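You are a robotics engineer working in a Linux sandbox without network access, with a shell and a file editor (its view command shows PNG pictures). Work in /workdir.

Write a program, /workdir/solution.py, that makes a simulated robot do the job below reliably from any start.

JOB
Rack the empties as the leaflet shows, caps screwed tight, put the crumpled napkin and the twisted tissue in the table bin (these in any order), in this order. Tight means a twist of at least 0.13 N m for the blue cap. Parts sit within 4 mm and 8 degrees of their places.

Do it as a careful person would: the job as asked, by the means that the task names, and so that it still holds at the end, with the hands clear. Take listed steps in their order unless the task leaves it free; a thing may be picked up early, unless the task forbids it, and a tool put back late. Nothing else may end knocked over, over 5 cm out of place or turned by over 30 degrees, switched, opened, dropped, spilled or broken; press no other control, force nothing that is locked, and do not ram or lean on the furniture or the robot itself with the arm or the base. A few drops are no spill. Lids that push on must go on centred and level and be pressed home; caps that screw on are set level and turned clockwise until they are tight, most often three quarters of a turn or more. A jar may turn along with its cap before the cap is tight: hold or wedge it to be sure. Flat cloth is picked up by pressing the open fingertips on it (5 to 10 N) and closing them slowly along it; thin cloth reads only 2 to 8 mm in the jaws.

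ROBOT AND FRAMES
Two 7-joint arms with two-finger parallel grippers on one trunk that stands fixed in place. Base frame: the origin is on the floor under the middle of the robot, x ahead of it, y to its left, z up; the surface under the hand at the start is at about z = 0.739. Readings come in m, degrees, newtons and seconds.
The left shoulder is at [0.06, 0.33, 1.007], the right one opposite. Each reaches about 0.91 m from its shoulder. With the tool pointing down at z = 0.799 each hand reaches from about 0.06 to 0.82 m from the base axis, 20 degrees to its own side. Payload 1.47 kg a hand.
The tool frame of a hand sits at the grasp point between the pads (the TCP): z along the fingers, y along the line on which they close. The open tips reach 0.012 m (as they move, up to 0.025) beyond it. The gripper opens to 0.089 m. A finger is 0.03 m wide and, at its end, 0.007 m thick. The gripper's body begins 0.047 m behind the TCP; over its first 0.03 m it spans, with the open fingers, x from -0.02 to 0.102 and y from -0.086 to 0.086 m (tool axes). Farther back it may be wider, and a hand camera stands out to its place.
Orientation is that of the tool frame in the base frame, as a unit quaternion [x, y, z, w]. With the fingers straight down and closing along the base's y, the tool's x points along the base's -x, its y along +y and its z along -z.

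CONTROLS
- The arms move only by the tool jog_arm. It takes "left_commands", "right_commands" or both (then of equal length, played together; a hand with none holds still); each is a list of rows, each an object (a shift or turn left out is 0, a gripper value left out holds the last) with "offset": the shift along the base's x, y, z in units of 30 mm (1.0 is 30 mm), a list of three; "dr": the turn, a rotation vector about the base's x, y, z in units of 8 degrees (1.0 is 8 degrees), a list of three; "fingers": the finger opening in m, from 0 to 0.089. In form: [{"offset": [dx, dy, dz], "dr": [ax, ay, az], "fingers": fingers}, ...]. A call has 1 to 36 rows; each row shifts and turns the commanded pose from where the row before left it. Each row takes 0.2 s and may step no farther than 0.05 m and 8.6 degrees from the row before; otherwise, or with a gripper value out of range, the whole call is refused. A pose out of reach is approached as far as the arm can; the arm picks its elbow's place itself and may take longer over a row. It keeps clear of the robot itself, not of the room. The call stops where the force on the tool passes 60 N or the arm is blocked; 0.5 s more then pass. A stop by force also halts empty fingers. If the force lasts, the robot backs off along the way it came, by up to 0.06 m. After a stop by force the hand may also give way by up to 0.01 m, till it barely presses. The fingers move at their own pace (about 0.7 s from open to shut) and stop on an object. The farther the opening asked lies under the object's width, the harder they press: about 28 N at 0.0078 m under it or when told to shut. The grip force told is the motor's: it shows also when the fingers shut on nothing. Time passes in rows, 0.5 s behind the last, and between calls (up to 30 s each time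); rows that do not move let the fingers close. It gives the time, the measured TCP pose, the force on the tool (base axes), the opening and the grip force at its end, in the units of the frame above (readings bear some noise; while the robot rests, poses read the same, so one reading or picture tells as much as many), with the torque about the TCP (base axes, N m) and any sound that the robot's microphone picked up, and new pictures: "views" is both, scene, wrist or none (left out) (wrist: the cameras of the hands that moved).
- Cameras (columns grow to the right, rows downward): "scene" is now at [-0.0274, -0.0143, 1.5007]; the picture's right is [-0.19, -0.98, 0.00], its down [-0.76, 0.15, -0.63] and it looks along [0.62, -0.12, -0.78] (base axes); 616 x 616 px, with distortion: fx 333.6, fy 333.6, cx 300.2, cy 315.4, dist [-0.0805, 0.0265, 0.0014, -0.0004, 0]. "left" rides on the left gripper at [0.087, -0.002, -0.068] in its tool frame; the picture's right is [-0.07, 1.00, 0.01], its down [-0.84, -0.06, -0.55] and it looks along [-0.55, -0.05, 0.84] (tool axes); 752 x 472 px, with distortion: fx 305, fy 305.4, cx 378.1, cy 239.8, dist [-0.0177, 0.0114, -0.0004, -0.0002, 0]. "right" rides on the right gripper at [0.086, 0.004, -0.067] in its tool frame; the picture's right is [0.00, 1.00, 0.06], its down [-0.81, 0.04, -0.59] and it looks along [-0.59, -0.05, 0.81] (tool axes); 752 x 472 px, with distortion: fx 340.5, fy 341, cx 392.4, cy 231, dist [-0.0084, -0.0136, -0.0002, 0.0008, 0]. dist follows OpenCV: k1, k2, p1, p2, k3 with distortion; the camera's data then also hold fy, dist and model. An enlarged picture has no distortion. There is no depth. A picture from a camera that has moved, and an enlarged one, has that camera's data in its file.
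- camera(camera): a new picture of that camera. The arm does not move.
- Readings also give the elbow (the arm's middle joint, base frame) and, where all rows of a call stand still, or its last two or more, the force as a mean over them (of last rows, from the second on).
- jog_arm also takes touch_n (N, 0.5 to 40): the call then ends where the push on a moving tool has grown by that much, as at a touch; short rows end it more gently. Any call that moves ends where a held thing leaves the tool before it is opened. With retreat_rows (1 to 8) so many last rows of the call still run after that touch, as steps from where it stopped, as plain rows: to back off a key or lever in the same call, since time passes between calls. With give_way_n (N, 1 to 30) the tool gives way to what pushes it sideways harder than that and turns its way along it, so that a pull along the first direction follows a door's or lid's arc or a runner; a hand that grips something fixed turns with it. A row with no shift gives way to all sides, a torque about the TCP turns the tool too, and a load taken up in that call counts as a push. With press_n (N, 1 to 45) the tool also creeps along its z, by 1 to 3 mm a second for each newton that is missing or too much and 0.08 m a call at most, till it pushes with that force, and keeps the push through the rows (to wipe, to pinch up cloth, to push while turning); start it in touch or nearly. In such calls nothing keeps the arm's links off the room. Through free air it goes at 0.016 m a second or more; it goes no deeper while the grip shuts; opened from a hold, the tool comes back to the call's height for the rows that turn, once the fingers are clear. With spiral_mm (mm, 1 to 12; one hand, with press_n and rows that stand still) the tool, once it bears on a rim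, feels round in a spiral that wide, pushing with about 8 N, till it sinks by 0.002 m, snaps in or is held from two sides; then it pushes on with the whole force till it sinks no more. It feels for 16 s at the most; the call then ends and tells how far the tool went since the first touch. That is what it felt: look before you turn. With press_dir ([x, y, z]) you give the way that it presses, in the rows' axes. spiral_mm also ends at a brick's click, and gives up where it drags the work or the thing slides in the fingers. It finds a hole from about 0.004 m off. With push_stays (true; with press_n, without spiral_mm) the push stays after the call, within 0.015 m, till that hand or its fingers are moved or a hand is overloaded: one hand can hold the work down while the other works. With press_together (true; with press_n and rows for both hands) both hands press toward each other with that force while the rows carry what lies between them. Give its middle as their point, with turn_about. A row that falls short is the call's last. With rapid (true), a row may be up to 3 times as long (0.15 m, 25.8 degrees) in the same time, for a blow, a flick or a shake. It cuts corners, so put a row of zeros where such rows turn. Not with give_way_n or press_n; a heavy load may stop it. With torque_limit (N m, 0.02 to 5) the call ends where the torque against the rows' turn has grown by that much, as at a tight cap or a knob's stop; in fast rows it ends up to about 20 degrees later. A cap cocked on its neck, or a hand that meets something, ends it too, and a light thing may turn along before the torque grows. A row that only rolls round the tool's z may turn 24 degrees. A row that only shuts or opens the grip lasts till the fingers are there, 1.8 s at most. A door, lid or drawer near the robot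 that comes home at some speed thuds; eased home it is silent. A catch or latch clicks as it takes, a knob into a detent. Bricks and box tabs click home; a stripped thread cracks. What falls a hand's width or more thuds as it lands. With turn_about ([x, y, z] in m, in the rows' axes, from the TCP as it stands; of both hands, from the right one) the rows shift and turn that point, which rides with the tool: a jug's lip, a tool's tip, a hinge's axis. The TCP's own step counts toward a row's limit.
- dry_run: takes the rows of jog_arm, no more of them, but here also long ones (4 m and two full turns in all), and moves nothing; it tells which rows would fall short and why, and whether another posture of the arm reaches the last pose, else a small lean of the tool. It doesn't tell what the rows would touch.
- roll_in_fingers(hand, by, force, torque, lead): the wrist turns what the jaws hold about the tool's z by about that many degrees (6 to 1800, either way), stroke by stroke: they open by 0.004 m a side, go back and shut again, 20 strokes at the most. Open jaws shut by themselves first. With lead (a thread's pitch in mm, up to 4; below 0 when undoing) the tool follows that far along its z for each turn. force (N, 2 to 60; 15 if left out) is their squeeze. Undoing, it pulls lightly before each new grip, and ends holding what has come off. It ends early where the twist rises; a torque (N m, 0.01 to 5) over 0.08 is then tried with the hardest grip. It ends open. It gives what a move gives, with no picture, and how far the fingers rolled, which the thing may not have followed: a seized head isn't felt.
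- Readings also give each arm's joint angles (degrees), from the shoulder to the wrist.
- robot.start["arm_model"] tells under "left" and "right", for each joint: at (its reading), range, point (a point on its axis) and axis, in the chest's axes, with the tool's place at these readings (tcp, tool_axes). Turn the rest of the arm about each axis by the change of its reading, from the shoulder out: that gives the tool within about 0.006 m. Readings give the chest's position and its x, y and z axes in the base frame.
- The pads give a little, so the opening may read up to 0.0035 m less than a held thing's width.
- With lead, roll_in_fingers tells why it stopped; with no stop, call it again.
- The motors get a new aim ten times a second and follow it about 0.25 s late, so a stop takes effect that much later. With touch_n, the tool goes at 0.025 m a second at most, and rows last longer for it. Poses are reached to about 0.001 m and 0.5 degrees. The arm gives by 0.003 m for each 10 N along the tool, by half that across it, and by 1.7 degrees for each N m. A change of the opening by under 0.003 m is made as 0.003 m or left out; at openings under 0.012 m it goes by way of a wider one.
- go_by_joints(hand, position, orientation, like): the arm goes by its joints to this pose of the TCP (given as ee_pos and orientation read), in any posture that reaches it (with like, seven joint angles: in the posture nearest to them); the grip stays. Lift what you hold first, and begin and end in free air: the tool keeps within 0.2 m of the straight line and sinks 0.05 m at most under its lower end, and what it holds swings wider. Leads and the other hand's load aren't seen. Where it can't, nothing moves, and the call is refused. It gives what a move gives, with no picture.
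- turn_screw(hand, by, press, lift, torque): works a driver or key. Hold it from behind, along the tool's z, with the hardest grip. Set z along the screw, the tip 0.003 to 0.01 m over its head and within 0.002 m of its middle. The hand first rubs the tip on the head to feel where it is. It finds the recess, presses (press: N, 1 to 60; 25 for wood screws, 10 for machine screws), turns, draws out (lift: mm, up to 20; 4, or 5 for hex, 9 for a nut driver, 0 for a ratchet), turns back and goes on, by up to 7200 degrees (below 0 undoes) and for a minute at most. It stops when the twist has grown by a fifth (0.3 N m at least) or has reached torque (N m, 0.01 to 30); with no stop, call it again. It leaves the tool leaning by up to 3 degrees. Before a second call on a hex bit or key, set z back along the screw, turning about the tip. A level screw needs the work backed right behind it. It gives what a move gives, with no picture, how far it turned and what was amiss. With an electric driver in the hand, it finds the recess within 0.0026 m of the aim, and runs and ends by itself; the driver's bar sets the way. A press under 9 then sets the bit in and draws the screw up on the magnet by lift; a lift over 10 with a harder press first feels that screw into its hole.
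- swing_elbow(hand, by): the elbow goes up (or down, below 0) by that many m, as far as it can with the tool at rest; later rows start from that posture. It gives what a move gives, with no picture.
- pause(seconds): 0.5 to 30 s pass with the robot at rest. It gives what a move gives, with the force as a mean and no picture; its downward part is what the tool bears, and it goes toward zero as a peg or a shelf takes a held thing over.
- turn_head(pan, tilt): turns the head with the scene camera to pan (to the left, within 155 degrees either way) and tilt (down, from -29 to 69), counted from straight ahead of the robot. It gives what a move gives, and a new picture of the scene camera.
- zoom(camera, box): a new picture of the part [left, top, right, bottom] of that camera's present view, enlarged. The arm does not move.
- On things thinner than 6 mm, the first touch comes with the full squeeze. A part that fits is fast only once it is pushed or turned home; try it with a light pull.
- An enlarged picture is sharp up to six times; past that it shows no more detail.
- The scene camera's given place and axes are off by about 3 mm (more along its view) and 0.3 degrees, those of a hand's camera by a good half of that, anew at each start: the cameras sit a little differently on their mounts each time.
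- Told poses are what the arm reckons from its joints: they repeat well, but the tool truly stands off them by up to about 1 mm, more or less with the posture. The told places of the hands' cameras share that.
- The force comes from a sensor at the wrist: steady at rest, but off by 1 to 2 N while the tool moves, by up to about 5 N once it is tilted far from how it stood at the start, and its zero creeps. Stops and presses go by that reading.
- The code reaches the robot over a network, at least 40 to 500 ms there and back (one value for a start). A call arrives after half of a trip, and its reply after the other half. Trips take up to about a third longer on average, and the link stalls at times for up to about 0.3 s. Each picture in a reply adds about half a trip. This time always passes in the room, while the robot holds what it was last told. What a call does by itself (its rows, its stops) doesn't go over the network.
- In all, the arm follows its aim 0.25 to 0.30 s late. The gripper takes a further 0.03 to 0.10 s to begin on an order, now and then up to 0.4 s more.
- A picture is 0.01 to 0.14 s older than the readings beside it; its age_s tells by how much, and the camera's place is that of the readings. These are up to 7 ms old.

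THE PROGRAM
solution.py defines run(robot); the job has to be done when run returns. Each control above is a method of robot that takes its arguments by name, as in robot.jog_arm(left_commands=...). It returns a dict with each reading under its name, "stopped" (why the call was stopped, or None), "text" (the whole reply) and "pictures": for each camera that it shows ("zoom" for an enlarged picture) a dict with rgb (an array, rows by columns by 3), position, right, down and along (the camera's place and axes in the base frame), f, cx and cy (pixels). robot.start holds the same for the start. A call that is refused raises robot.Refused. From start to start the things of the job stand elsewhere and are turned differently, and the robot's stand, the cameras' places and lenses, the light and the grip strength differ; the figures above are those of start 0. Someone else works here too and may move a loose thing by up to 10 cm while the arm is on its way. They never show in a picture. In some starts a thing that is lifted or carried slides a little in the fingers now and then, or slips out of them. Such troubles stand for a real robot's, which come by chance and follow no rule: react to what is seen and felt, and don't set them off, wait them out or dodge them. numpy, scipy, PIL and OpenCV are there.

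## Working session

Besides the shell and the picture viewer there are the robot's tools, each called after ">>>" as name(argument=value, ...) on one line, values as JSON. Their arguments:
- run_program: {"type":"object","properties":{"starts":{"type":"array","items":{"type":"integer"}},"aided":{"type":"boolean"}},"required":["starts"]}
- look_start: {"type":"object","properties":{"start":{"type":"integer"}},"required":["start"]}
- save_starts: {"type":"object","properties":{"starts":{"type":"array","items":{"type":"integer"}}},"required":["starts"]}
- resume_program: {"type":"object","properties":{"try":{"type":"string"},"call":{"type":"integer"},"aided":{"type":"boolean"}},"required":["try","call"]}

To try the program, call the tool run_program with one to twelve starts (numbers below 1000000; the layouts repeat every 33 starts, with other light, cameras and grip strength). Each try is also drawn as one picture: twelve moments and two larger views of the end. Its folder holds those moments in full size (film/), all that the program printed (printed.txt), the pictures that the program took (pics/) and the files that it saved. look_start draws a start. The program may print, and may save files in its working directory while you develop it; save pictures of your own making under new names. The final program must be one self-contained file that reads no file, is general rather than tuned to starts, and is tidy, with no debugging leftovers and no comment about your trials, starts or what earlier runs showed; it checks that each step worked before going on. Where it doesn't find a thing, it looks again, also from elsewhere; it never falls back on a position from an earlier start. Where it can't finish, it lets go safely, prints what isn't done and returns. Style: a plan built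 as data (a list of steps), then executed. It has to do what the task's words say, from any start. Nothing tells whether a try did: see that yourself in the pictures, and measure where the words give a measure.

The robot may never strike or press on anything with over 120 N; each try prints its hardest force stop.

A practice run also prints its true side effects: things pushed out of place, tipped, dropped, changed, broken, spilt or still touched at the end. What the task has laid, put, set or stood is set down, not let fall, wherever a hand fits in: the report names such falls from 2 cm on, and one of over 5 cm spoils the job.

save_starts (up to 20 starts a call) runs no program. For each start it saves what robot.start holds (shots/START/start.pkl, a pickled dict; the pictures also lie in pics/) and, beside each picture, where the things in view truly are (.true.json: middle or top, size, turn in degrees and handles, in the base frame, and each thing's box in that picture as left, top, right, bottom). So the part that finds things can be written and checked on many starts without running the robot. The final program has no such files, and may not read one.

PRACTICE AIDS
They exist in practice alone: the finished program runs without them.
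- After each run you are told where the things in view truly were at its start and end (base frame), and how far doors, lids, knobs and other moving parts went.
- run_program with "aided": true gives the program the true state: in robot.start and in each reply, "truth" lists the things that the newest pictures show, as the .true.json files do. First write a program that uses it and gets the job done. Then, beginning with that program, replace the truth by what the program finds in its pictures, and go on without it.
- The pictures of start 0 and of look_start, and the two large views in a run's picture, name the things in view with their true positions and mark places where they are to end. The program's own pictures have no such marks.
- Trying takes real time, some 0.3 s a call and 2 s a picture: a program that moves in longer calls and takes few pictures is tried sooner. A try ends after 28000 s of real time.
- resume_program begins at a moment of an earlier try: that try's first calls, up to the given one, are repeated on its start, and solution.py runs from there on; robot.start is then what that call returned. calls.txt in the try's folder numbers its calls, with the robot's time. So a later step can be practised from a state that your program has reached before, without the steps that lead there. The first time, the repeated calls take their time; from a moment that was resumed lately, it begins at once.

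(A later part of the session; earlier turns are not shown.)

```bash
cd /workdir && cat src/20_view.py src/25_find.py src/27_stock.py
```

```text
# ---------------------------------------------------------------------------------------------
# Pictures
# ---------------------------------------------------------------------------------------------

@dataclass
class Camera:
    """What has been learnt about a camera: how it sits on its mount, and how it renders colours."""
    doubt: np.ndarray       # how far the told place may be off, in metres and radians
    mount: np.ndarray = field(default_factory=lambda: np.zeros(6))
    wood: np.ndarray = None
    white: np.ndarray = field(default_factory=lambda: np.zeros(2))


class View:
    """A picture together with its camera's place and lens."""

    def __init__(self, camera, picture, robot_parts=()):
        self.camera = camera
        self.log = np.log(cv2.GaussianBlur(picture["rgb"].astype(np.float32), (0, 0), 0.7) + 6.0)
        self.told = (np.array(picture["position"], float),
                     np.array([picture[k] for k in ("right", "down", "along")], float))
        self.focal = np.array([picture["f"], picture.get("fy", picture["f"])], float)
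        self.centre = np.array([picture["cx"], picture["cy"]], float)
        self.dist = np.array(picture.get("dist", np.zeros(5)), float)
        self.size = np.array(self.log.shape[1::-1])
        self.robot_parts = robot_parts
        self.colours = None
        self.cover([])

    @property
    def origin(self):
        return self.told[0] + self.camera.mount[:3] @ self.told[1]

    @property
    def axes(self):
        return cv2.Rodrigues(self.camera.mount[3:])[0] @ self.told[1]

    @property
    def tint(self):
        """How red and how blue each pixel is against its green, whatever its brightness."""
        return self.log[..., ::2] - self.log[..., 1:2]

    def project(self, points):
        """Pixels of points; what lies behind or far beside the camera lands outside the picture."""
        p = (points - self.origin) @ self.axes.T
        xy = p[..., :2] / np.maximum(p[..., 2:], 1e-3)
        xy /= np.maximum(np.abs(xy).max(-1, keepdims=True) / 20, 1)
        if self.dist.any():
            k1, k2, p1, p2, k3 = self.dist
            x, y = np.moveaxis(np.clip(xy, -1.6, 1.6), -1, 0)
            r2 = np.minimum(x * x + y * y, 2.4)
            xy = xy * (1 + r2 * (k1 + r2 * (k2 + r2 * k3)))[..., None] + np.stack(
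                [2 * p1 * x * y + p2 * (r2 + 2 * x * x), p1 * (r2 + 2 * y * y) + 2 * p2 * x * y], axis=-1)
        return xy * self.focal + self.centre

    def sharpness(self, point):
        """Pixels per metre at a point."""
        return self.focal[0] / max((point - self.origin) @ self.axes[2], 0.03)

    def cover(self, bodies):
        """From now on, leave out the pixels that show the robot or one of these bodies."""
        self.hidden = np.zeros(self.log.shape[:2], np.uint8)
        for points in [*self.robot_parts, *(body.skin() for body in bodies)]:
            points = points[(points - self.origin) @ self.axes[2] > 0.005]
            if len(points) > 2:
                cv2.fillConvexPoly(self.hidden, cv2.convexHull(np.round(self.project(points)).astype(np.int32)), 1)
        self.hidden = cv2.dilate(self.hidden, np.ones((5, 5), np.uint8))
        self.hidden[[0, 1, -2, -1]] = self.hidden[:, [0, 1, -2, -1]] = 1

    def cover_before(self, body, bodies):
        """Cover those of the bodies that stand between the camera and this one."""
        rays = self.origin + np.linspace(0.2, 0.96, 48)[:, None, None] * (body.skin()[::3] - self.origin)
        self.cover([other for other in bodies if other is not body and other.distance(rays).min() < 0.003])

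    def cells(self, pixels):
        """The rows and columns of pixels, and which of them are not covered."""
        u, v = np.moveaxis(np.clip(pixels + 0.5, 0, self.size - 1).astype(int), -1, 0)
        return (v, u), self.hidden[v, u] == 0

    def box_round(self, points):
        """The box for zoom() that shows these points, in the picture's own proportions."""
        pixels = np.clip(self.project(points), 0, self.size)
        low, high = pixels.min(0), pixels.max(0)
        half = self.size / 2 * np.clip(np.max((high - low) / self.size), 1 / 6, 1.0)
        middle = np.clip((low + high) / 2, half, self.size - half)
        return [int(round(v)) for v in (*(middle - half), *(middle + half))]

    def colour(self, name):
        """How much each pixel has of a named colour, from 0 to 1."""
        if self.colours is None:
            off = self.tint - self.camera.wood
            wood = (np.abs(off).max(-1) < 0.1) & (self.hidden == 0)
            light = self.log[..., 1] - (np.median(self.log[..., 1][wood]) if wood.sum() > 500 else 4.0)
            blue = ramp((self.tint - self.camera.white) @ [-1, 1], 0.05, 0.35)
            grey = ramp(-off[..., 0], 0.15, 0.35)
            pale = ramp(light, 0.35, 0.8) * ramp(-off[..., 0], 0.1, 0.25) * (1 - blue)
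            glare = (light > 0.9) & (cv2.morphologyEx(light, cv2.MORPH_GRADIENT, np.ones((5, 5))) < 0.03)
            self.colours = {
                "blue": blue,
                "yellow": ramp(-off[..., 1], 0.35, 0.75),
                "amber": ramp(-off[..., 1], 0.05, 0.22) * ramp(light, 0.0, 0.2),
                "pale": pale,
                "crumpled": pale * ~ndimage.maximum_filter(glare, 13),
                "dark": ramp(-light, -0.5, 0.2) * grey,
                "other": ramp(-off[..., 0], 0.05, 0.16) * ramp(light, -0.15, 0.1),
            }
        return self.colours[name]

    def trace(self, body, reach):
        """A body's edges in this picture: pixels, normals, which can be seen, and how strong an edge of the
        right contrast there is at each whole pixel up to this reach to both sides."""
        points, directions, contrasts, facing = body.outline(self.origin)
        pixels = self.project(points)
        normals = unit(self.project(points + 1e-3 * directions) - pixels)[..., ::-1] * [1, -1]
        line = pixels[..., None, :] + np.arange(-reach - 2, reach + 3)[:, None] * normals[..., None, :]
        flat = line.reshape(-1, *line.shape[-2:]).astype(np.float32)
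        values = np.concatenate([cv2.remap(self.log, part, None, cv2.INTER_LINEAR, borderMode=cv2.BORDER_REPLICATE)
                                 for part in np.array_split(flat, len(flat) // 30000 + 1)]).reshape(*line.shape[:-1], 3)
        step = values[..., 3:-1, :] - values[..., 1:-3, :]
        ridge = values[..., 2:-2, :] - (values[..., 4:, :] + values[..., :-4, :]) / 2
        light = np.exp(values[..., 1] - values[..., 1].max(-1, keepdims=True))
        signed = contrasts[:, :1] * (light[..., 3:-1] - light[..., 1:-3]) + contrasts[:, 1:] * (step @ [-1, 0, 1])
        strength = np.where(contrasts.any(-1, keepdims=True), np.maximum(signed, 0),
                            np.sqrt(np.mean(step ** 2 + ridge ** 2, axis=-1)))
        return pixels, normals, facing & self.cells(pixels)[1], strength


def ramp(value, low, high):
    return np.clip((value - low) / (high - low), 0, 1)


def colour_share(views, colour, points):
    """The mean of a colour over the last axis of points, held down where little of them is seen."""
    total, seen = 0.0, 0.3 * points.shape[-2]
    for view in views:
        cells, shown = view.cells(view.project(points))
        total, seen = total + (view.colour(colour)[cells] * shown).sum(-1), seen + shown.sum(-1)
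    return total / seen


def edge_share(views, body, slack):
    """How much of a body's outline lies on edges, within a slack; and how much of it is seen at all."""
    total, seen = 0.0, 0.0
    for view in views:
        middle = body.outline(view.origin)[0].reshape(-1, 3).mean(0)
        *_, shown, strength = view.trace(body, int(slack * view.sharpness(middle) + 0.5))
        total, seen = total + (ramp(strength.max(-1), 0.04, 0.16) * shown).mean(-1), seen + shown.mean(-1)
    return total / (seen + 0.1), seen


def plainest(views, poses, slack):
    """The index of that one of a body's many poses for which its edges speak most."""
    share, seen = edge_share(views, poses, slack)
    return np.argmax((share - 0.3) * seen)


def snap(build, start, doubt, views, reaches):
    """Adjust figures, each within about its doubt, till the body built from them lies on the pictures' edges."""
    start, doubt = np.asarray(start, float), np.asarray(doubt, float)
    scaled = np.zeros(len(start))
    for reach in reaches:
        body, matches = build(start + scaled * doubt), []
        for view in views:
            span = int(reach * view.sharpness(body.skin().mean(0))) + 2
            pixels, normals, shown, strength = view.trace(body, span)
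            if shown.sum() < 5:
                continue
            peak = 1 + np.argmax((strength * np.exp(-(np.arange(-span, span + 1) / span) ** 2))[:, 1:-1], axis=1)
            before, at, after = (strength[np.arange(len(peak)), peak + k] for k in (-1, 0, 1))
            offset = peak - span + np.clip((after - before) / (2 * np.maximum(2 * at - before - after, 1e-6)), -1, 1)
            weight = shown * ramp(at, 0.03, 0.16) / (0.25 * span)
            matches.append((view, dot(pixels, normals) + offset, normals, weight))

        def misfit(figures):
            trial = build(start + figures * doubt)
            errors = [weight * (dot(view.project(trial.outline(view.origin)[0]), normals) - target)
                      for view, target, normals, weight in matches]
            errors = np.concatenate([np.zeros(0), *errors])
            return np.concatenate([0.5 * np.sign(errors) * np.sqrt(np.log1p(errors ** 2)), figures])

        scaled = least_squares(misfit, scaled, diff_step=None, xtol=1e-3, ftol=1e-4, max_nfev=12).x
    return build(start + scaled * doubt)


# ---------------------------------------------------------------------------------------------
# Finding things in pictures
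# ---------------------------------------------------------------------------------------------

FINE = (0.004, 0.002, 0.001)        # how far an edge is sought in the rounds of a fit


def best_run(values):
    """Start, end and sum of the stretch with the largest sum."""
    total = np.concatenate([[0.0], np.cumsum(values)])
    end = int(np.argmax(total - np.minimum.accumulate(total)))
    start = int(np.argmin(total[:end + 1]))
    return start, end, total[end] - total[start]


def wood_tint(view, points):
    """The table's tint, from points of which many lie on it."""
    cells, shown = view.cells(view.project(points))
    tints = view.tint[cells][shown]
    wood = np.median(tints[tints[:, 0] > np.median(tints[:, 0])], axis=0)
    return np.median(tints[np.abs(tints - wood).max(-1) < 0.15], axis=0)


def find_table(view, z):
    """The rectangle on level z that the table's colour fills best."""
    ahead = angle_of(view.axes[2])
    steps = np.arange(-1.0, 1.0, 0.01)
    middle = 0.7 * bearing(ahead) + z * UP

    def plan(yaw):
        return middle + steps[:, None, None] * bearing(yaw) + steps[None, :, None] * bearing(yaw + 90)

    wood = wood_tint(view, plan(ahead)[75:110, 60:140])
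    gain = (np.abs(view.tint - wood).max(axis=-1) < 0.3 * wood[0]) - 0.3
    best = None
    for yaw in ahead + np.arange(-40.0, 40.0, 0.5):
        where, shown = view.cells(view.project(plan(yaw)))
        cells = gain[where] * shown
        rows = (75, 120)
        for _ in range(3):
            *cols, _ = best_run(cells[rows[0]:rows[1]].sum(0))
            *rows, total = best_run(cells[:, cols[0]:cols[1]].sum(1))
        if best is None or total > best[0]:
            best = total, yaw, (np.array([rows, cols]) - 100.5) * 0.01
    _, yaw, ends = best
    ends[1, 0] = max(ends[1, 0], ends[1, 1] - Table.WIDTH)
    centre = middle + ends[0].mean() * bearing(yaw) + ends[1].mean() * bearing(yaw + 90)
    return Table(centre, yaw, (ends[:, 1] - ends[:, 0]) / 2)


def find_fixture(views, shape, places, yaws, scales):
    """The pale fixture that best matches the pictures, fitted to their edges, and how well it does."""
    pale, rest = shape(np.zeros(3), 0.0).patches()
    inside = shape(np.zeros(3), np.median(yaws)).point(pale.mean(0))
    places = places[np.argsort(-colour_share(views, "pale", places[:, None] + inside))[:1500]]
    found = []
    for scale in scales:
        poses = shape(np.repeat(places, len(yaws), axis=0), np.tile(yaws, len(places)), scale)
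        best = np.argmax(colour_share(views, "pale", poses.point(pale))
                         - colour_share(views, "pale", poses.point(rest)))
        fit = snap(lambda f: shape(f[:3], *f[3:]), [*poses.place[best], poses.yaw[best], scale],
                   [0.02, 0.02, 0.005, 5, 0.04], views, (0.025, 0.015, 0.008, 0.004))
        found.append((edge_share(views, fit, 0.004)[0], fit))
    return max(found, key=lambda pair: pair[0])[::-1]


def align_cameras(views, caddy, doubt, reaches):
    """Fit the caddy and the cameras' mounts together, and return the caddy."""
    cameras = list({id(view.camera): view.camera for view in views}.values())

    def build(figures):
        for camera, mount in zip(cameras, figures[5:].reshape(-1, 6)):
            camera.mount = mount
        return Caddy(figures[:3], *figures[3:5])

    return snap(build, np.concatenate([caddy.place, [caddy.yaw, caddy.scale], *(c.mount for c in cameras)]),
                np.concatenate([doubt, *(c.doubt for c in cameras)]), views, reaches)


def disc(radius):
    """The middle of a level disc, and six points round it."""
    return np.vstack([np.zeros(3), radius * bearing(np.arange(0.0, 360.0, 60.0))])


def likeness(views, thing):
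    """How well the colours of a thing, in one pose or many, agree with the pictures."""
    def share(height, points, colour):
        return colour_share(views, colour, thing.at(height * thing.scale[0])[..., None, :] + points)

    shares = [share(height, disc(radius), colour) for height, radius, colour in thing.kind.patches]
    height, _, colour = thing.kind.patches[0]
    around = share(height, disc(thing.profile[1].max() + 0.012)[1:], colour)
    return np.maximum(shares[0] - 0.6 * around, 0) * np.mean(np.add(shares, 0.3), axis=0)


def shifted(thing, figures):
    """A thing moved by x and y and turned on the table, by one set of these figures or many."""
    axis = Rotation.from_rotvec(figures[..., 2:3] * UP, degrees=True).apply(thing.axis)
    return replace(thing, foot=thing.middle + figures[..., :3] * [1, 1, 0] - axis * thing.height / 2, axis=axis)


def refit(views, thing, reaches):
    """The thing moved along the table, and turned if it lies, till it meets the pictures' edges."""
    grows = 0.05 if thing.kind.name == "bin" and len(views) > 1 else 1e-6
    return snap(lambda figures: replace(shifted(thing, figures), scale=thing.scale + figures[3:]),
                np.zeros(5), [0.01, 0.01, 6.0, grows, grows], views, reaches)


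def find_near(views, thing, spread):
    """A thing where its edges are best seen within this spread of where it was, and how well they are."""
    steps = np.arange(-spread, spread + 0.001, 0.002)
    moves = np.array(list(product(steps, steps, (-4, 0, 4, 176, 180, 184) if thing.toppled else [0])))
    best = moves[plainest(views, shifted(thing, moves), 0.001)]
    thing = refit(views, shifted(thing, best), FINE[1:])
    return thing, edge_share(views, thing, 0.0005)[0]


def find_thing(views, kind, scale, places, lying=False):
    """The pose at one of these places of the table in which a thing best matches the pictures, and how well."""
    thing = Thing(kind, places, UP, scale)
    first, radius, colour = kind.patches[0]
    rise = kind.rest[0] * scale[1] if lying else first * scale[0]
    share = colour_share(views, colour, places[:, None] + rise * UP + disc(radius / 2)[[0, 1, 3, 5]])
    places = places[np.argsort(-share)[:250 if lying else 4000]]
    if lying:
        thing = thing.laid_down(np.repeat(places, 72, axis=0), np.tile(np.arange(0.0, 360.0, 5.0), len(places)))
    else:
        thing.foot, thing.axis = places, np.tile(UP, (len(places), 1))
    colours = likeness(views, thing)
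    keep = np.argsort(-colours)[:1200 if lying else 600]
    thing.foot, thing.axis = thing.foot[keep], thing.axis[keep]
    slack = 0.006 if kind.name == "bin" else 0.003
    best = np.argmax(np.sqrt(colours[keep]) * edge_share(views, thing, slack)[0])
    thing = refit(views, replace(thing, foot=thing.foot[best], axis=thing.axis[best]), (2 * slack, slack, 0.002))
    return thing, match(views, thing)


def match(views, thing):
    return float(np.sqrt(likeness(views, thing)) * edge_share(views, thing, 0.0015)[0])


def find_paper(views, plan, step):
    """The largest lump on this grid of table points that could be a wad of paper, or None."""
    white = colour_share(views, "crumpled", plan[..., None, :] + 0.012 * UP) > 0.55
    lumps, count = ndimage.label(ndimage.binary_opening(white), np.ones((3, 3)))
    rim = np.ones_like(white)
    rim[1:-1, 1:-1] = False
    paper, largest = None, 0.0004
    for label in set(range(1, count + 1)) - set(lumps[rim]):
        spots = plan[lumps == label]
        area = len(spots) * step ** 2
        axis = np.linalg.svd(spots - spots.mean(0), full_matrices=False)[2][0]
        frame = np.array([axis, np.cross(UP, axis)])
        low, high = np.percentile((spots - spots.mean(0)) @ frame.T, [1, 99], axis=0)
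        length, width = high - low + step
        if largest < area < 0.004 and length < 0.13 and width < 0.065:
            foot = spots.mean(0) + (low[0] - step / 2) * axis + PAPER_MIDDLE * UP
            paper, largest = Thing(KINDS["paper"], foot, axis, np.array([length, np.clip(width / 2, .014, .022)])), area
    return paper


def find_close(view, thing, spread):
    """A thing as one picture from close by shows it, within this spread of where it should be; or None."""
    if thing.kind.name == "paper":
        spine = thing.at(np.linspace(0.3, 0.7, 9)[:, None] * thing.height)
        return thing if colour_share([view], "other", spine) > 0.5 else None
    found, share = find_near([view], thing, spread)
    return found if share > (0.38 if thing.toppled else 0.48) else None


def follow_caddy(views, caddy, reaches):
    """The caddy moved along the table till it meets the pictures' edges, and how well it does."""
    caddy = snap(lambda f: Caddy(caddy.place + [f[0], f[1], 0], caddy.yaw + f[2], caddy.scale),
                 np.zeros(3), [0.01, 0.01, 3.0], views, reaches)
    return caddy, edge_share(views, caddy, 0.0015)[0]


def find_load(view, load, place, axes):
    """A load as it has swung, and perhaps slid, between the pads."""
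    ways = np.array([np.cross([0, 1, 0], UP @ axes), [0, 1, 0], -UP @ axes])     # out, across and down
    pads = np.array([0, 0, 0.012])

    def build(figures):
        turn = Rotation.from_rotvec(figures[..., 3:] @ ways[:2], degrees=True)
        foot = pads + turn.apply(load.foot - pads) + figures[..., :3] @ ways
        return carried(replace(load, foot=foot, axis=turn.apply(load.axis)), place, axes)

    slides = np.array(list(product(np.arange(-8, 9, 2) / 1000, [0], np.arange(-9, 40, 3) / 1000, [0], range(-15, 16, 3))))
    slides = slides[slides[:, 2] < -(load.at(load.height) - 2 * pads) @ ways[2]]
    stayed = snap(build, np.zeros(5), [0.0004, 0.0003, 0.001, 1.0, 1.0], [view], FINE)
    slid = snap(build, slides[plainest([view], build(slides), 0.001)], [0.002, 0.0003, 0.002, 1.0, 2.0], [view], FINE)
    gain = edge_share([view], slid, 0.0007)[0] - edge_share([view], stayed, 0.0007)[0]
    return as_load(slid if gain > 0.12 else stayed, place, axes)


# ---------------------------------------------------------------------------------------------
# Taking stock of the table
# ---------------------------------------------------------------------------------------------

SURE, LIKELY = 0.50, 0.30       # how well a thing matches the pictures


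def locate_fixtures(world, wholes, views):
    """Bring caddy and leaflet up to date. The first sight of them also teaches each camera's colours."""
    table, share = world.table, 0.0
    for view in wholes:
        view.camera.wood = wood_tint(view, table.grid(0.02))
    if world.caddy:
        for view in views:
            view.cover([body for body in world.bodies() if isinstance(body, Thing)])
        caddy, share = follow_caddy(views, world.caddy, (0.008, *FINE))
    if share < 0.6:
        for view in views:
            view.cover([])
        caddy, _ = find_fixture(wholes, Caddy, table.grid(0.01).reshape(-1, 3), table.yaw + np.arange(-75, 76, 7.5), [1])
        if world.caddy:
            caddy = Caddy(np.array([*caddy.place[:2], world.level]), caddy.yaw, world.caddy.scale)
        else:
            caddy = align_cameras(views, caddy, [0.02, 0.02, 0.01, 8, 0.06], (0.012, 0.006, 0.003, 0.002))
        caddy, share = follow_caddy(views, caddy, (0.008, *FINE))
    if share < 0.35:
        raise Setback("the caddy is not to be seen")
    world.caddy, table.centre[2] = caddy, caddy.place[2]
    if world.leaflet is None:
        for view in wholes:
            cells, _ = view.cells(view.project(caddy.point(caddy.patches()[0])))
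            view.camera.white = np.median(view.tint[cells], axis=0)
        for view in wholes + views:
            view.colours = None
            view.cover([caddy])
        world.leaflet, _ = find_fixture(wholes, Leaflet, table.grid(0.015).reshape(-1, 3),
                                        table.yaw + np.arange(-30, 31, 5), [0.94, 1.0, 1.06])


def search(views, world, name):
    """The best match for a thing anywhere in reach that no known body accounts for, or None."""
    for view in views:
        view.cover(world.bodies())
    if name == "paper":
        return find_paper(views, world.table.grid(0.003)[4:-4, 4:-4], 0.003)
    places = world.table.grid(0.004)[3:-3, 3:-3].reshape(-1, 3)
    places = places[np.min([np.linalg.norm((places - at)[:, :2], axis=1) for at in SHOULDER.values()], axis=0) < 0.96]
    kind, scale = KINDS[name], np.full(2, 1.0 if name == "bin" else world.caddy.scale)
    found = [find_thing(views, kind, scale, places)]
    if name == "bottle" or (found[0][1] < SURE and name not in ("bin", "cap")):
        found.append(find_thing(views, kind, scale, places, lying=True))
    thing, share = max(found, key=lambda pair: pair[1])
    return thing if share > LIKELY else None


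def follow(views, world, thing):
    """A known thing where it is now, or None if it is gone. What can't be seen is taken to have stayed."""
    spot, others = np.array([*thing.middle[:2], world.level]), [body for body in world.bodies() if body is not thing]
    if thing.kind.name == "paper":
        for view in views:
            view.cover(others)
        steps = np.arange(-0.07, 0.07, 0.002)[:, None]
        found = find_paper(views, spot + steps[:, None] * [1, 0, 0] + steps * [0, 1, 0], 0.002)
    else:
        for view in views:
            view.cover_before(thing, others)
        resting = thing.laid_down(spot, angle_of(thing.axis)) if thing.toppled else thing.set_down(spot)
        found, share = find_near(views, resting, 0.008)
        found = found if share > 0.5 and match(views, found) > LIKELY else None
    seen = sum(view.cells(view.project(thing.skin()))[1].mean() for view in views)
    return found or (thing if seen < 0.7 else None)


def take_stock(world, views):
    """Bring the bin and the loose things up to date, the plainest to see first."""
    world.bin = world.bin and follow(views, world, world.bin)
    world.loose = list(filter(None, [follow(views, world, thing) for thing in world.loose]))
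    world.bin = world.bin or search(views, world, "bin")
    for name in ("cup", "can", "bottle", "paper", "cap", "glass"):
        while world.missing()[name] and (thing := search(views, world, name)):
            world.loose.append(thing)
```

```bash
cd /workdir && cat src/30_plan.py src/40_arms.py
```

```text
# ---------------------------------------------------------------------------------------------
# Choosing grasps and routes
# ---------------------------------------------------------------------------------------------

FAR = 0.03          # clearances beyond this do not matter
TALLEST = 0.21      # nothing that may have been moved stands higher than this
TIGHT = 0.003       # the least clearance for a slow, straight approach


@dataclass(eq=False)
class Limb:
    """A stretch of the arm that is at rest."""
    start: np.ndarray
    end: np.ndarray
    radius: float

    def skin(self):
        ball = self.radius * unit(np.array([d for d in product((-1, 0, 1), repeat=3) if any(d)]))
        return np.vstack([self.start + ball, self.end + ball])

    def distance(self, points):
        run = self.end - self.start
        nearest = self.start + np.clip((points - self.start) @ run / (run @ run), 0, 1)[..., None] * run
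        return np.linalg.norm(points - nearest, axis=-1) - self.radius


def nearest_body(points, bodies, far=FAR):
    """The least distance from these bodies over the last axis of points."""
    least = np.full(points.shape[:-1], far)
    for body in bodies:
        skin = body.skin()
        near = np.all((points > skin.min(0) - far) & (points < skin.max(0) + far), axis=-1)
        least[near] = np.minimum(least[near], body.distance(points[near]))
    return least.min(-1)


def lookout(table, side):
    """Where a hand waits: high above the table, its camera on its own half of it."""
    away = table.point(-0.2, 0.45 if side == "left" else -0.45) - SHOULDER[side]
    yaw = angle_of(away)
    x, y, _ = SHOULDER[side] + 0.35 * bearing(yaw)
    return np.array([x, y, 1.30, yaw, 27 + np.degrees(np.arctan2(np.hypot(*away[:2]) - 0.35, 0.68))])


class Space:
    """The room that one arm moves in while the other waits."""

    def __init__(self, world, side, without=None):
        self.side, self.table = side, world.table
        other = SIDES[side == "left"]
        waiting = lookout(world.table, other)
        *_, elbow, wrist = posture(other, waiting)
        self.bodies = [body for body in world.bodies() if body is not without]
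        self.bodies += [Limb(elbow, wrist, 0.07), Limb(wrist, waiting[:3], 0.11)]

    def clearance(self, poses, opening, load=None, between_fingers=None):
        """How clear hand, forearm and load keep in each pose; -1 where the arm does not reach it."""
        slack, _, elbow, wrist = posture(self.side, poses)
        able = slack > -0.010
        fingers, rest = (to_base(poses[able], cloud) for cloud in hand_points(round(opening * 1000)))
        forearm = elbow[able][:, None] + np.linspace(0.3, 1, 6)[:, None] * (wrist - elbow)[able][:, None]
        if load:
            fingers = np.concatenate([fingers, to_base(poses[able], load.skin())], axis=1)
        hand, floor = np.concatenate([fingers, rest], axis=1), self.table.centre[2]
        clear = np.full(len(poses), -1.0)
        clear[able] = np.min([
            nearest_body(hand, self.bodies),
            nearest_body(rest, [between_fingers] if between_fingers else []) + 0.004,
            nearest_body(forearm, self.bodies, 0.1) - 0.07,
            np.minimum(self.table.distance(hand).min(-1), self.table.distance(forearm).min(-1) - 0.07),
            np.minimum(rest[..., 2].min(-1) - 0.004, fingers[..., 2].min(-1) + 0.015) - floor], axis=0)
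        return clear

    def column_clearance(self, poses, opening, rise, between_fingers=None, slack=0.0):
        """The least clearance on the way straight down to each pose from this far above."""
        column = poses[:, None] + np.linspace(0, rise, 4)[:, None] * [0, 0, 1, 0, 0]
        able = posture(self.side, column)[0].min(-1) > slack
        clear = np.full(len(poses), -1.0)
        clear[able] = self.clearance(column[able].reshape(-1, 5), opening, None, between_fingers).reshape(-1, 4).min(-1)
        return clear

    def windings(self, poses):
        """These poses with their yaw counted in each way that the last joint might allow, clockwise."""
        poses = np.vstack([poses + [0, 0, 0, turn, 0] for turn in (-360, 0, 360)])
        poses = poses[np.abs(poses[:, 3] - angle_of(poses[:, :3] - SHOULDER[self.side])) < 200]
        return poses[np.argsort(-poses[:, 3], kind="stable")]

    def best_pose(self, poses, opening, rise, between_fingers=None):
        """The pose that is best come down on from this far above, and its merit."""
        poses = self.windings(poses)
        clear = self.column_clearance(poses, opening, rise, between_fingers)
        merit = np.interp(clear, [TIGHT, 0.008, 0.02], [-6, -2, 0]) - (posture(self.side, poses)[1] / 140) ** 2
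        best = np.argmax(np.where(clear >= TIGHT, merit, -np.inf))
        return (poses[best], merit[best]) if clear[best] >= TIGHT else (None, -np.inf)

    def viewpoints(self, target, span):
        """Clear poses from which the hand's camera looks at a point from this far."""
        yaw, tilt = (grid.ravel() for grid in np.meshgrid(ALL_ROUND, (0.0, 15.0, 30.0, 45.0, 60.0)))
        sight = np.array([0.087, 0.0, -0.068]) + span * np.array([-0.45, 0.0, 0.89])
        poses = self.windings(np.column_stack([target - tool_axes(yaw, tilt) @ sight, yaw, tilt]))
        return poses[(self.clearance(poses, WIDE_OPEN) >= FAR) & (posture(self.side, poses)[0] > 0)]

    def waypoints(self, start, goal, laden):
        """Poses that a route may turn at: above its ends, nearer to the shoulder and round about it."""
        shoulder, nodes = SHOULDER[self.side], []
        tilts = {start[4], goal[4]} | (set() if laden else {20.0})
        for end in (start, goal):
            ahead, span = float(angle_of(end[:3] - shoulder)), gap(end, shoulder)
            places = [(0, min(span, most)) for most in (span, 0.60, 0.52, 0.42)] + [(-14, span), (14, span)]
            for (swing, reach), yaw, tilt, height in product(places, {start[3], goal[3], ahead}, tilts,
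                                                             (0, 0.12, 0.19, 0.25, 0.32, 0.40)):
                x, y, _ = shoulder + reach * bearing(ahead + swing)
                nodes.append([x, y, max(end[2], self.table.centre[2] + height), yaw, tilt])
        return np.unique(np.round(nodes, 4), axis=0)

    def route(self, start, goal, opening, load=None):
        """The corners of a clear way between two poses, as high and with as wide a berth as can be had; or None."""
        ends = np.array([start, goal])
        at_ends = self.clearance(ends, opening, load)

        def passable(berth, a, b):
            poses = between(a, b, 0.012, 6.0)
            away = np.linalg.norm((poses[:, None] - ends) * [1, 1, 1, 0.001, 0.001], axis=-1)
            needed = np.where(away < 0.1, at_ends - 0.002 + 0.12 * away, berth).min(-1, initial=berth)
            return all((self.clearance(poses[k::3], opening, load) >= needed[k::3]).all() for k in range(3))

        if at_ends[1] < 0:
            return None
        nodes = self.waypoints(start, goal, bool(load))
        clear = self.clearance(nodes, opening, load)
        for berth in (0.028, 0.015, 0.006):
            free = np.vstack([ends, nodes[clear > berth]])
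            lowest = to_base(free, load.skin() if load else np.array([fingertip(opening) * UP]))[..., 2].min(-1)
            way = best_way(free, np.maximum(self.table.centre[2] + TALLEST - lowest, 0), partial(passable, berth))
            if way is not None:
                return way
        return None


def best_way(nodes, depths, passable):
    """The corners of a short way from the first node to the second that shuns going across at some depth."""
    legs = (nodes[:, None] - nodes) * [1, 1, 1, 0.002, 0.002]
    across = np.linalg.norm(legs * [1, 1, 0, 1, 1], axis=-1)
    cost = 0.05 + np.linalg.norm(legs, axis=-1) + 12 * across * (depths[:, None] + depths)
    passed = set()
    for _ in range(600):
        before, path = dijkstra(cost, indices=1, return_predecessors=True)[1], [0]
        if before[0] < 0:
            break
        while path[-1] != 1:
            path.append(before[path[-1]])
        for leg in zip(path, path[1:]):
            if leg not in passed and not passable(*nodes[list(leg)]):
                cost[leg] = cost[leg[::-1]] = np.inf
                break
            passed.add(leg)
        else:
            return nodes[path[1:]]
    return None


def pose_with(load, foot, yaws, tilt=None):
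    """The poses that bring a load's foot to a point, one for each yaw; the load upright unless a tilt is given."""
    yaws = np.atleast_1d(yaws)
    if tilt is None:
        tilt = np.degrees(np.arctan2(load.axis[0], -load.axis[2]))
    return np.column_stack([foot - tool_axes(yaws, tilt) @ load.foot, yaws, np.full(len(yaws), tilt)])


@dataclass
class Grasp:
    """A way to hold a thing: where it then is in the tool frame, and the poses that take it so."""
    tilt: float         # the tool's tilt at which the thing stands upright
    load: Thing
    poses: np.ndarray
    width: float
    rise: float         # from this far above, the fingers are clear of the thing
    merit: float

    @property
    def opening(self):
        return min(self.width + (0.026 if self.load.kind.name == "paper" else 0.018), WIDE_OPEN)

    @property
    def release(self):
        """The opening at which the thing is let go."""
        return self.width + (0.004 if self.load.kind.name == "paper" else 0.010)


def grasp_of(thing, tilt):
    """The grasp in which a thing stands upright, or a paper lies level, when the tool has this tilt."""
    t = np.radians(tilt)
    up = np.array([np.sin(t), 0, -np.cos(t)])
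    merit = -(tilt / 30) ** 2 * (1 if tilt > 0 else 3)
    width = 2 * thing.profile[1].max()
    if thing.kind.name == "paper":
        foot = np.array([0, 0, fingertip(PAPER_PINCH)]) - (0.002 + 0.016 * abs(np.sin(t))) * up
        load = Thing(thing.kind, foot, up, np.array([2 * PAPER_MIDDLE, thing.height / 2]))
        yaws = angle_of(thing.axis) + np.array([0, 180])
        return Grasp(tilt, load, pose_with(load, thing.middle - PAPER_MIDDLE * UP, yaws), width, 0.065, merit)
    if thing.upright:
        x = -0.012 * np.sin(t)
        level = max(thing.height - thing.kind.bite, 0.0025 + (0.016 - abs(x)) * abs(np.sin(t)))
        width = 2 * thing.radius(np.linspace(level, thing.height)).max()
        load = replace(thing, foot=np.array([x, 0, fingertip(width)]) - level * up, axis=up)
        return Grasp(tilt, load, pose_with(load, thing.foot, ALL_ROUND), width, thing.height - level + 0.035, merit)
    load = replace(thing, foot=np.array([0, 0, 0.008]) - 0.58 * thing.height * up, axis=up)
    yaw, lean = (angle_of(thing.axis), tilt - 90) if tilt > 0 else (angle_of(thing.axis) + 180, tilt + 90)
    return Grasp(tilt, load, pose_with(load, thing.foot, yaw, lean), width, 0.08, -((abs(tilt) - 55) / 30) ** 2)


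def picks(world, thing):
    """Each way to take a thing: the space, the grasp, the pose and their merit."""
    tilts = (-75, -65, -55, -45, 55, 65, 75) if thing.toppled else (0, 8, 16, 24, 32, 40, 48, 56, -10, -20, -30)
    spaces = [Space(world, side, thing) for side in SIDES]
    for tilt, space in product(tilts, spaces):
        grasp = grasp_of(thing, float(tilt))
        pose, merit = space.best_pose(grasp.poses, grasp.opening, grasp.rise, thing)
        if pose is not None:
            yield space, grasp, pose, grasp.merit + merit


@dataclass
class Stand:
    """A landing: the thing is to stand upright on a point, come down on from some way above."""
    foot: np.ndarray
    rise: float = 0.05
    gently = 0.006      # the last stretch, where a touch is expected

    def pose(self, space, grasp):
        """The best pose to let go in, and its merit."""
        stood = replace(grasp.load, foot=self.foot, axis=UP)
        return space.best_pose(pose_with(grasp.load, self.foot, ALL_ROUND), grasp.release,
                               max(self.rise, grasp.rise - 0.015), stood)


class Neck(Stand):
    """A landing on a bottle's neck, from where the hand can turn clockwise as far as may be."""
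    gently = CAP_SEATED + 0.005

    def stroke(self, space, grasp):
        """The poses of the longest turn round the neck."""
        poses = space.windings(pose_with(grasp.load, self.foot, ALL_ROUND))
        free = (space.column_clearance(poses, grasp.opening, self.rise) > 0.008) & (posture(space.side, poses)[0] > 0.01)
        first, last, _ = best_run(np.where(free, 1.0, -100.0))
        return poses[first:last]

    def pose(self, space, grasp):
        poses = self.stroke(space, grasp)
        return (poses[0], -20 / len(poses)) if len(poses) > 4 else (None, -np.inf)


@dataclass
class Drop:
    """A landing inside the bin, as far down as the hand fits."""
    foot: np.ndarray
    height: float
    rise: float = 0.10

    def pose(self, space, grasp):
        for depth in (0.050, 0.040, 0.030, 0.020, 0.005):
            poses = np.array([[*(self.foot + (self.height - depth) * UP), yaw, tilt]
                              for yaw in ALL_ROUND[::2] for tilt in (0, 15, 30, 45)])
            poses[:, :3] -= 0.015 * tool_axes(poses[:, 3], poses[:, 4])[..., 2] * [1, 1, 0]
            pose, merit = space.best_pose(poses, grasp.release, self.rise)
            if pose is not None:
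                return pose, merit / 3 + 100 * (depth - 0.05)
        return None, -np.inf


def landing_of(world, step):
    if step.thing == "paper":
        return Drop(world.bin.foot, world.bin.height)
    return Neck(world.racked(step).foot, 0.04) if step.thing == "cap" else Stand(world.racked(step).foot, 0.06)


@dataclass
class Transfer:
    """How one hand takes a thing and brings it to a landing."""
    side: str
    thing: Thing
    grasp: Grasp
    pick: np.ndarray
    landing: object


def best_transfer(world, things, landing):
    """The best way to bring one of these things to a landing, or None."""
    found, best = [], -np.inf
    for thing in things:
        for space, grasp, pick, taking in picks(world, thing):
            place, leaving = landing.pose(space, grasp) if taking > best - 1.5 else (None, 0)
            if place is not None:
                best = max(best, taking + leaving)
                found.append((taking + leaving, space, place, Transfer(space.side, thing, grasp, pick, landing)))
    for _, space, place, transfer in sorted(found, key=lambda entry: -entry[0])[:4]:
        grasp = transfer.grasp
        if space.route(raised(transfer.pick, grasp.rise), raised(place, landing.rise), grasp.width, grasp.load) is not None:
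            return transfer
    return None


def free_spots(world, origin, goal, without=None):
    """Points of the table with room round them, those on the way from an origin to a goal first."""
    spots = world.table.grid(0.025)[3:-3, 3:-3].reshape(-1, 3)
    others = [body for body in world.bodies() if body is not without]
    room = nearest_body(spots[:, None] + np.array([0.01, 0.03, 0.12])[:, None] * UP, others, 0.11)
    reach = np.sort([np.linalg.norm((spots - shoulder)[:, :2], axis=1) for shoulder in SHOULDER.values()], axis=0)
    detour = np.linalg.norm(spots - origin, axis=1) + np.linalg.norm(spots - goal, axis=1)
    merit = np.where((room > 0.05) & (reach[0] < 0.66) & (reach[0] > 0.36),
                     10 * room - 0.5 * detour - 2 * np.maximum(reach[1] - 0.66, 0), -np.inf)
    for _ in range(12):
        spot = spots[np.argmax(merit)]
        if np.isfinite(merit.max()):
            yield spot
        merit[np.linalg.norm(spots - spot, axis=1) < 0.06] = -np.inf


def relay(world, thing, onward=None):
    """A way to set a thing down on a free spot; if a landing is given, one from which it can go on to that."""
    for spot in free_spots(world, thing.middle, onward.foot if onward else thing.middle, thing if onward else None):
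        stood = thing.set_down(spot)
        after = replace(world, loose=[stood if other is thing else other for other in world.loose])
        transfer = best_transfer(world, [thing], Stand(spot))
        if transfer and (onward is None or best_transfer(after, [stood], onward)):
            return transfer
    return None


def next_transfer(world, name, landing):
    """What to move next so that a thing of this name gets to its landing: the thing, or what hems it in."""
    things = [thing for thing in world.loose if thing.kind.name == name]
    transfer = best_transfer(world, [thing for thing in things if not thing.toppled], landing)
    for thing in things:
        transfer = transfer or (any(picks(world, thing)) and relay(world, thing, landing))
    for thing in things if not transfer else ():
        def hindrance(other):
            rest = replace(world, loose=[loose for loose in world.loose if loose is not other])
            return not any(picks(rest, thing)), gap(other.middle, thing.middle)

        neighbours = [other for other in world.loose if other is not thing and gap(other.middle, thing.middle) < 0.16]
        for other in sorted(neighbours, key=hindrance):
            transfer = transfer or relay(world, other)
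    return transfer or None


# ---------------------------------------------------------------------------------------------
# The arms
# ---------------------------------------------------------------------------------------------

class Link:
    """The robot and its latest readings."""

    def __init__(self, robot):
        self.robot = robot
        self.readings = dict(robot.start)

    def call(self, control, **arguments):
        try:
            reply = getattr(self.robot, control)(**arguments)
        except self.robot.Refused as refusal:
            raise Setback(f"{control} was refused: {refusal}") from refusal
        self.readings.update(reply)
        return reply


class Arm:
    def __init__(self, link, side):
        self.link = link
        self.side = side
        self.grasp = None       # how it holds what it holds
        self.way_out = None     # while it is down among things: the opening that frees it, and the height to rise to

    def read(self, name):
        return np.array(self.link.readings[f"{self.side}_{name}"])

    @property
    def frame(self):
        return self.read("ee_pos"), Rotation.from_quat(self.read("orientation")).as_matrix()

    @property
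    def opening(self):
        return float(self.read("grip_width"))

    @property
    def load(self):
        return self.grasp and self.grasp.load

    @property
    def holds(self):
        return self.read("finger_force") > 0.45

    @property
    def pose(self):
        """The measured pose, its yaw counted on from the last joint so that it never wraps."""
        place, axes = self.frame
        roll = self.read("joint angles")[6] * (1 if self.side == "left" else -1)
        guess = angle_of(place - SHOULDER[self.side]) + roll
        yaw = guess + wrap(angle_of(axes[:, 1]) + 90.0 - guess)
        return np.array([*place, yaw, np.degrees(np.arctan2(axes[2, 0], axes[:, 0] @ bearing(yaw)))])

    def parts(self, camera):
        """Points that outline each part of the arm that this camera may have in view."""
        place, axes = self.frame
        hand = [place + corners_of(part) @ axes.T for part in hand_parts(self.opening)]
        if camera == self.side:
            return hand[:4]
        shoulder = SHOULDER[self.side]
        joints = [shoulder - 0.27 * UP, shoulder, self.read("elbow"), place - 0.27 * axes[:, 2]]
        return hand + [Limb(a, b, 0.085).skin() for a, b in zip(joints, joints[1:])]

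    def jog(self, rows, **options):
        """Play rows; returns why they were stopped, if they were."""
        for first in range(0, len(rows), 36):
            reply = self.link.call("jog_arm", **{f"{self.side}_commands": rows[first:first + 36]}, **options)
            if reply["stopped"]:
                return reply["stopped"]
        return None

    def move(self, goal, step=0.03, **options):
        """Go straight to a pose."""
        here, axes, rows = self.pose, self.frame[1], []
        for pose in between(here, goal, step, 7.0):
            following = tool_axes(*pose[3:])
            spin = Rotation.from_matrix(following @ axes.T).as_rotvec(degrees=True)
            spin /= max(np.linalg.norm(spin) / 8.4, 1.0)
            rows.append({"offset": ((pose[:3] - here[:3]) / 0.03).tolist(), "dr": (spin / 8.0).tolist()})
            here, axes = pose, following
        return self.jog(rows, **options)

    def is_at(self, pose, within):
        """Whether it is within this distance of a pose; a degree counts as two millimetres."""
        return np.linalg.norm((self.pose - pose) * [1, 1, 1, 0.001, 0.002]) < within

    def reach(self, pose, within=0.0008):
        """Go straight to a pose through free air, and make sure of being there."""
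        for _ in range(3):
            if self.is_at(pose, within):
                return
            stopped = self.move(pose)
            if stopped and not ("left the tool" in stopped and self.holds):
                raise Setback(stopped)
        if not self.is_at(pose, within + 0.002):
            raise Setback(f"the {self.side} arm fell short of its aim")

    def travel(self, corners):
        """Follow a route, keeping the elbow up as the route has it."""
        for corner in corners:
            for pose in between(self.pose, corner, 1.0, 110.0):
                self.reach(pose, 0.008)
                if np.linalg.norm(self.read("elbow") - posture(self.side, self.pose)[2]) > 0.05:
                    self.link.call("swing_elbow", hand=self.side, by=0.2)

    def feel_down(self, pose, force, step):
        """Go down to a pose till the tool touches; returns how far above the pose it stopped."""
        self.move(pose, step, touch_n=force)
        return self.pose[2] - pose[2]

    def twist(self, centre, angle, press, torque):
        """Turn clockwise round an upright axis while pressing down; returns how far, and whether it met the torque."""
        before, count = self.pose, int(np.ceil(angle / 5.0))
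        stopped = self.jog([{"dr": [0.0, 0.0, -float(angle) / count / 8.0]}] * count, torque_limit=torque,
                           turn_about=((centre - before[:3]) * [1, 1, 0]).tolist(), press_n=press, press_dir=[0, 0, -1])
        if stopped and "torque" not in stopped:
            raise Setback(stopped)
        return before[3] - self.pose[3], bool(stopped)

    def grip(self, opening):
        if abs(opening - self.opening) > 0.001:
            self.jog([{"fingers": float(opening)}])

    def let_go(self):
        self.grip(self.grasp.release)
        self.grasp = None

    def back_out(self):
        """Rise straight up from among the things."""
        if self.way_out:
            opening, height = self.way_out
            if not self.grasp:
                self.grip(max(opening, self.opening))
            self.reach(raised(self.pose, max(height - self.pose[2], 0)), 0.004)
            self.way_out = None
```

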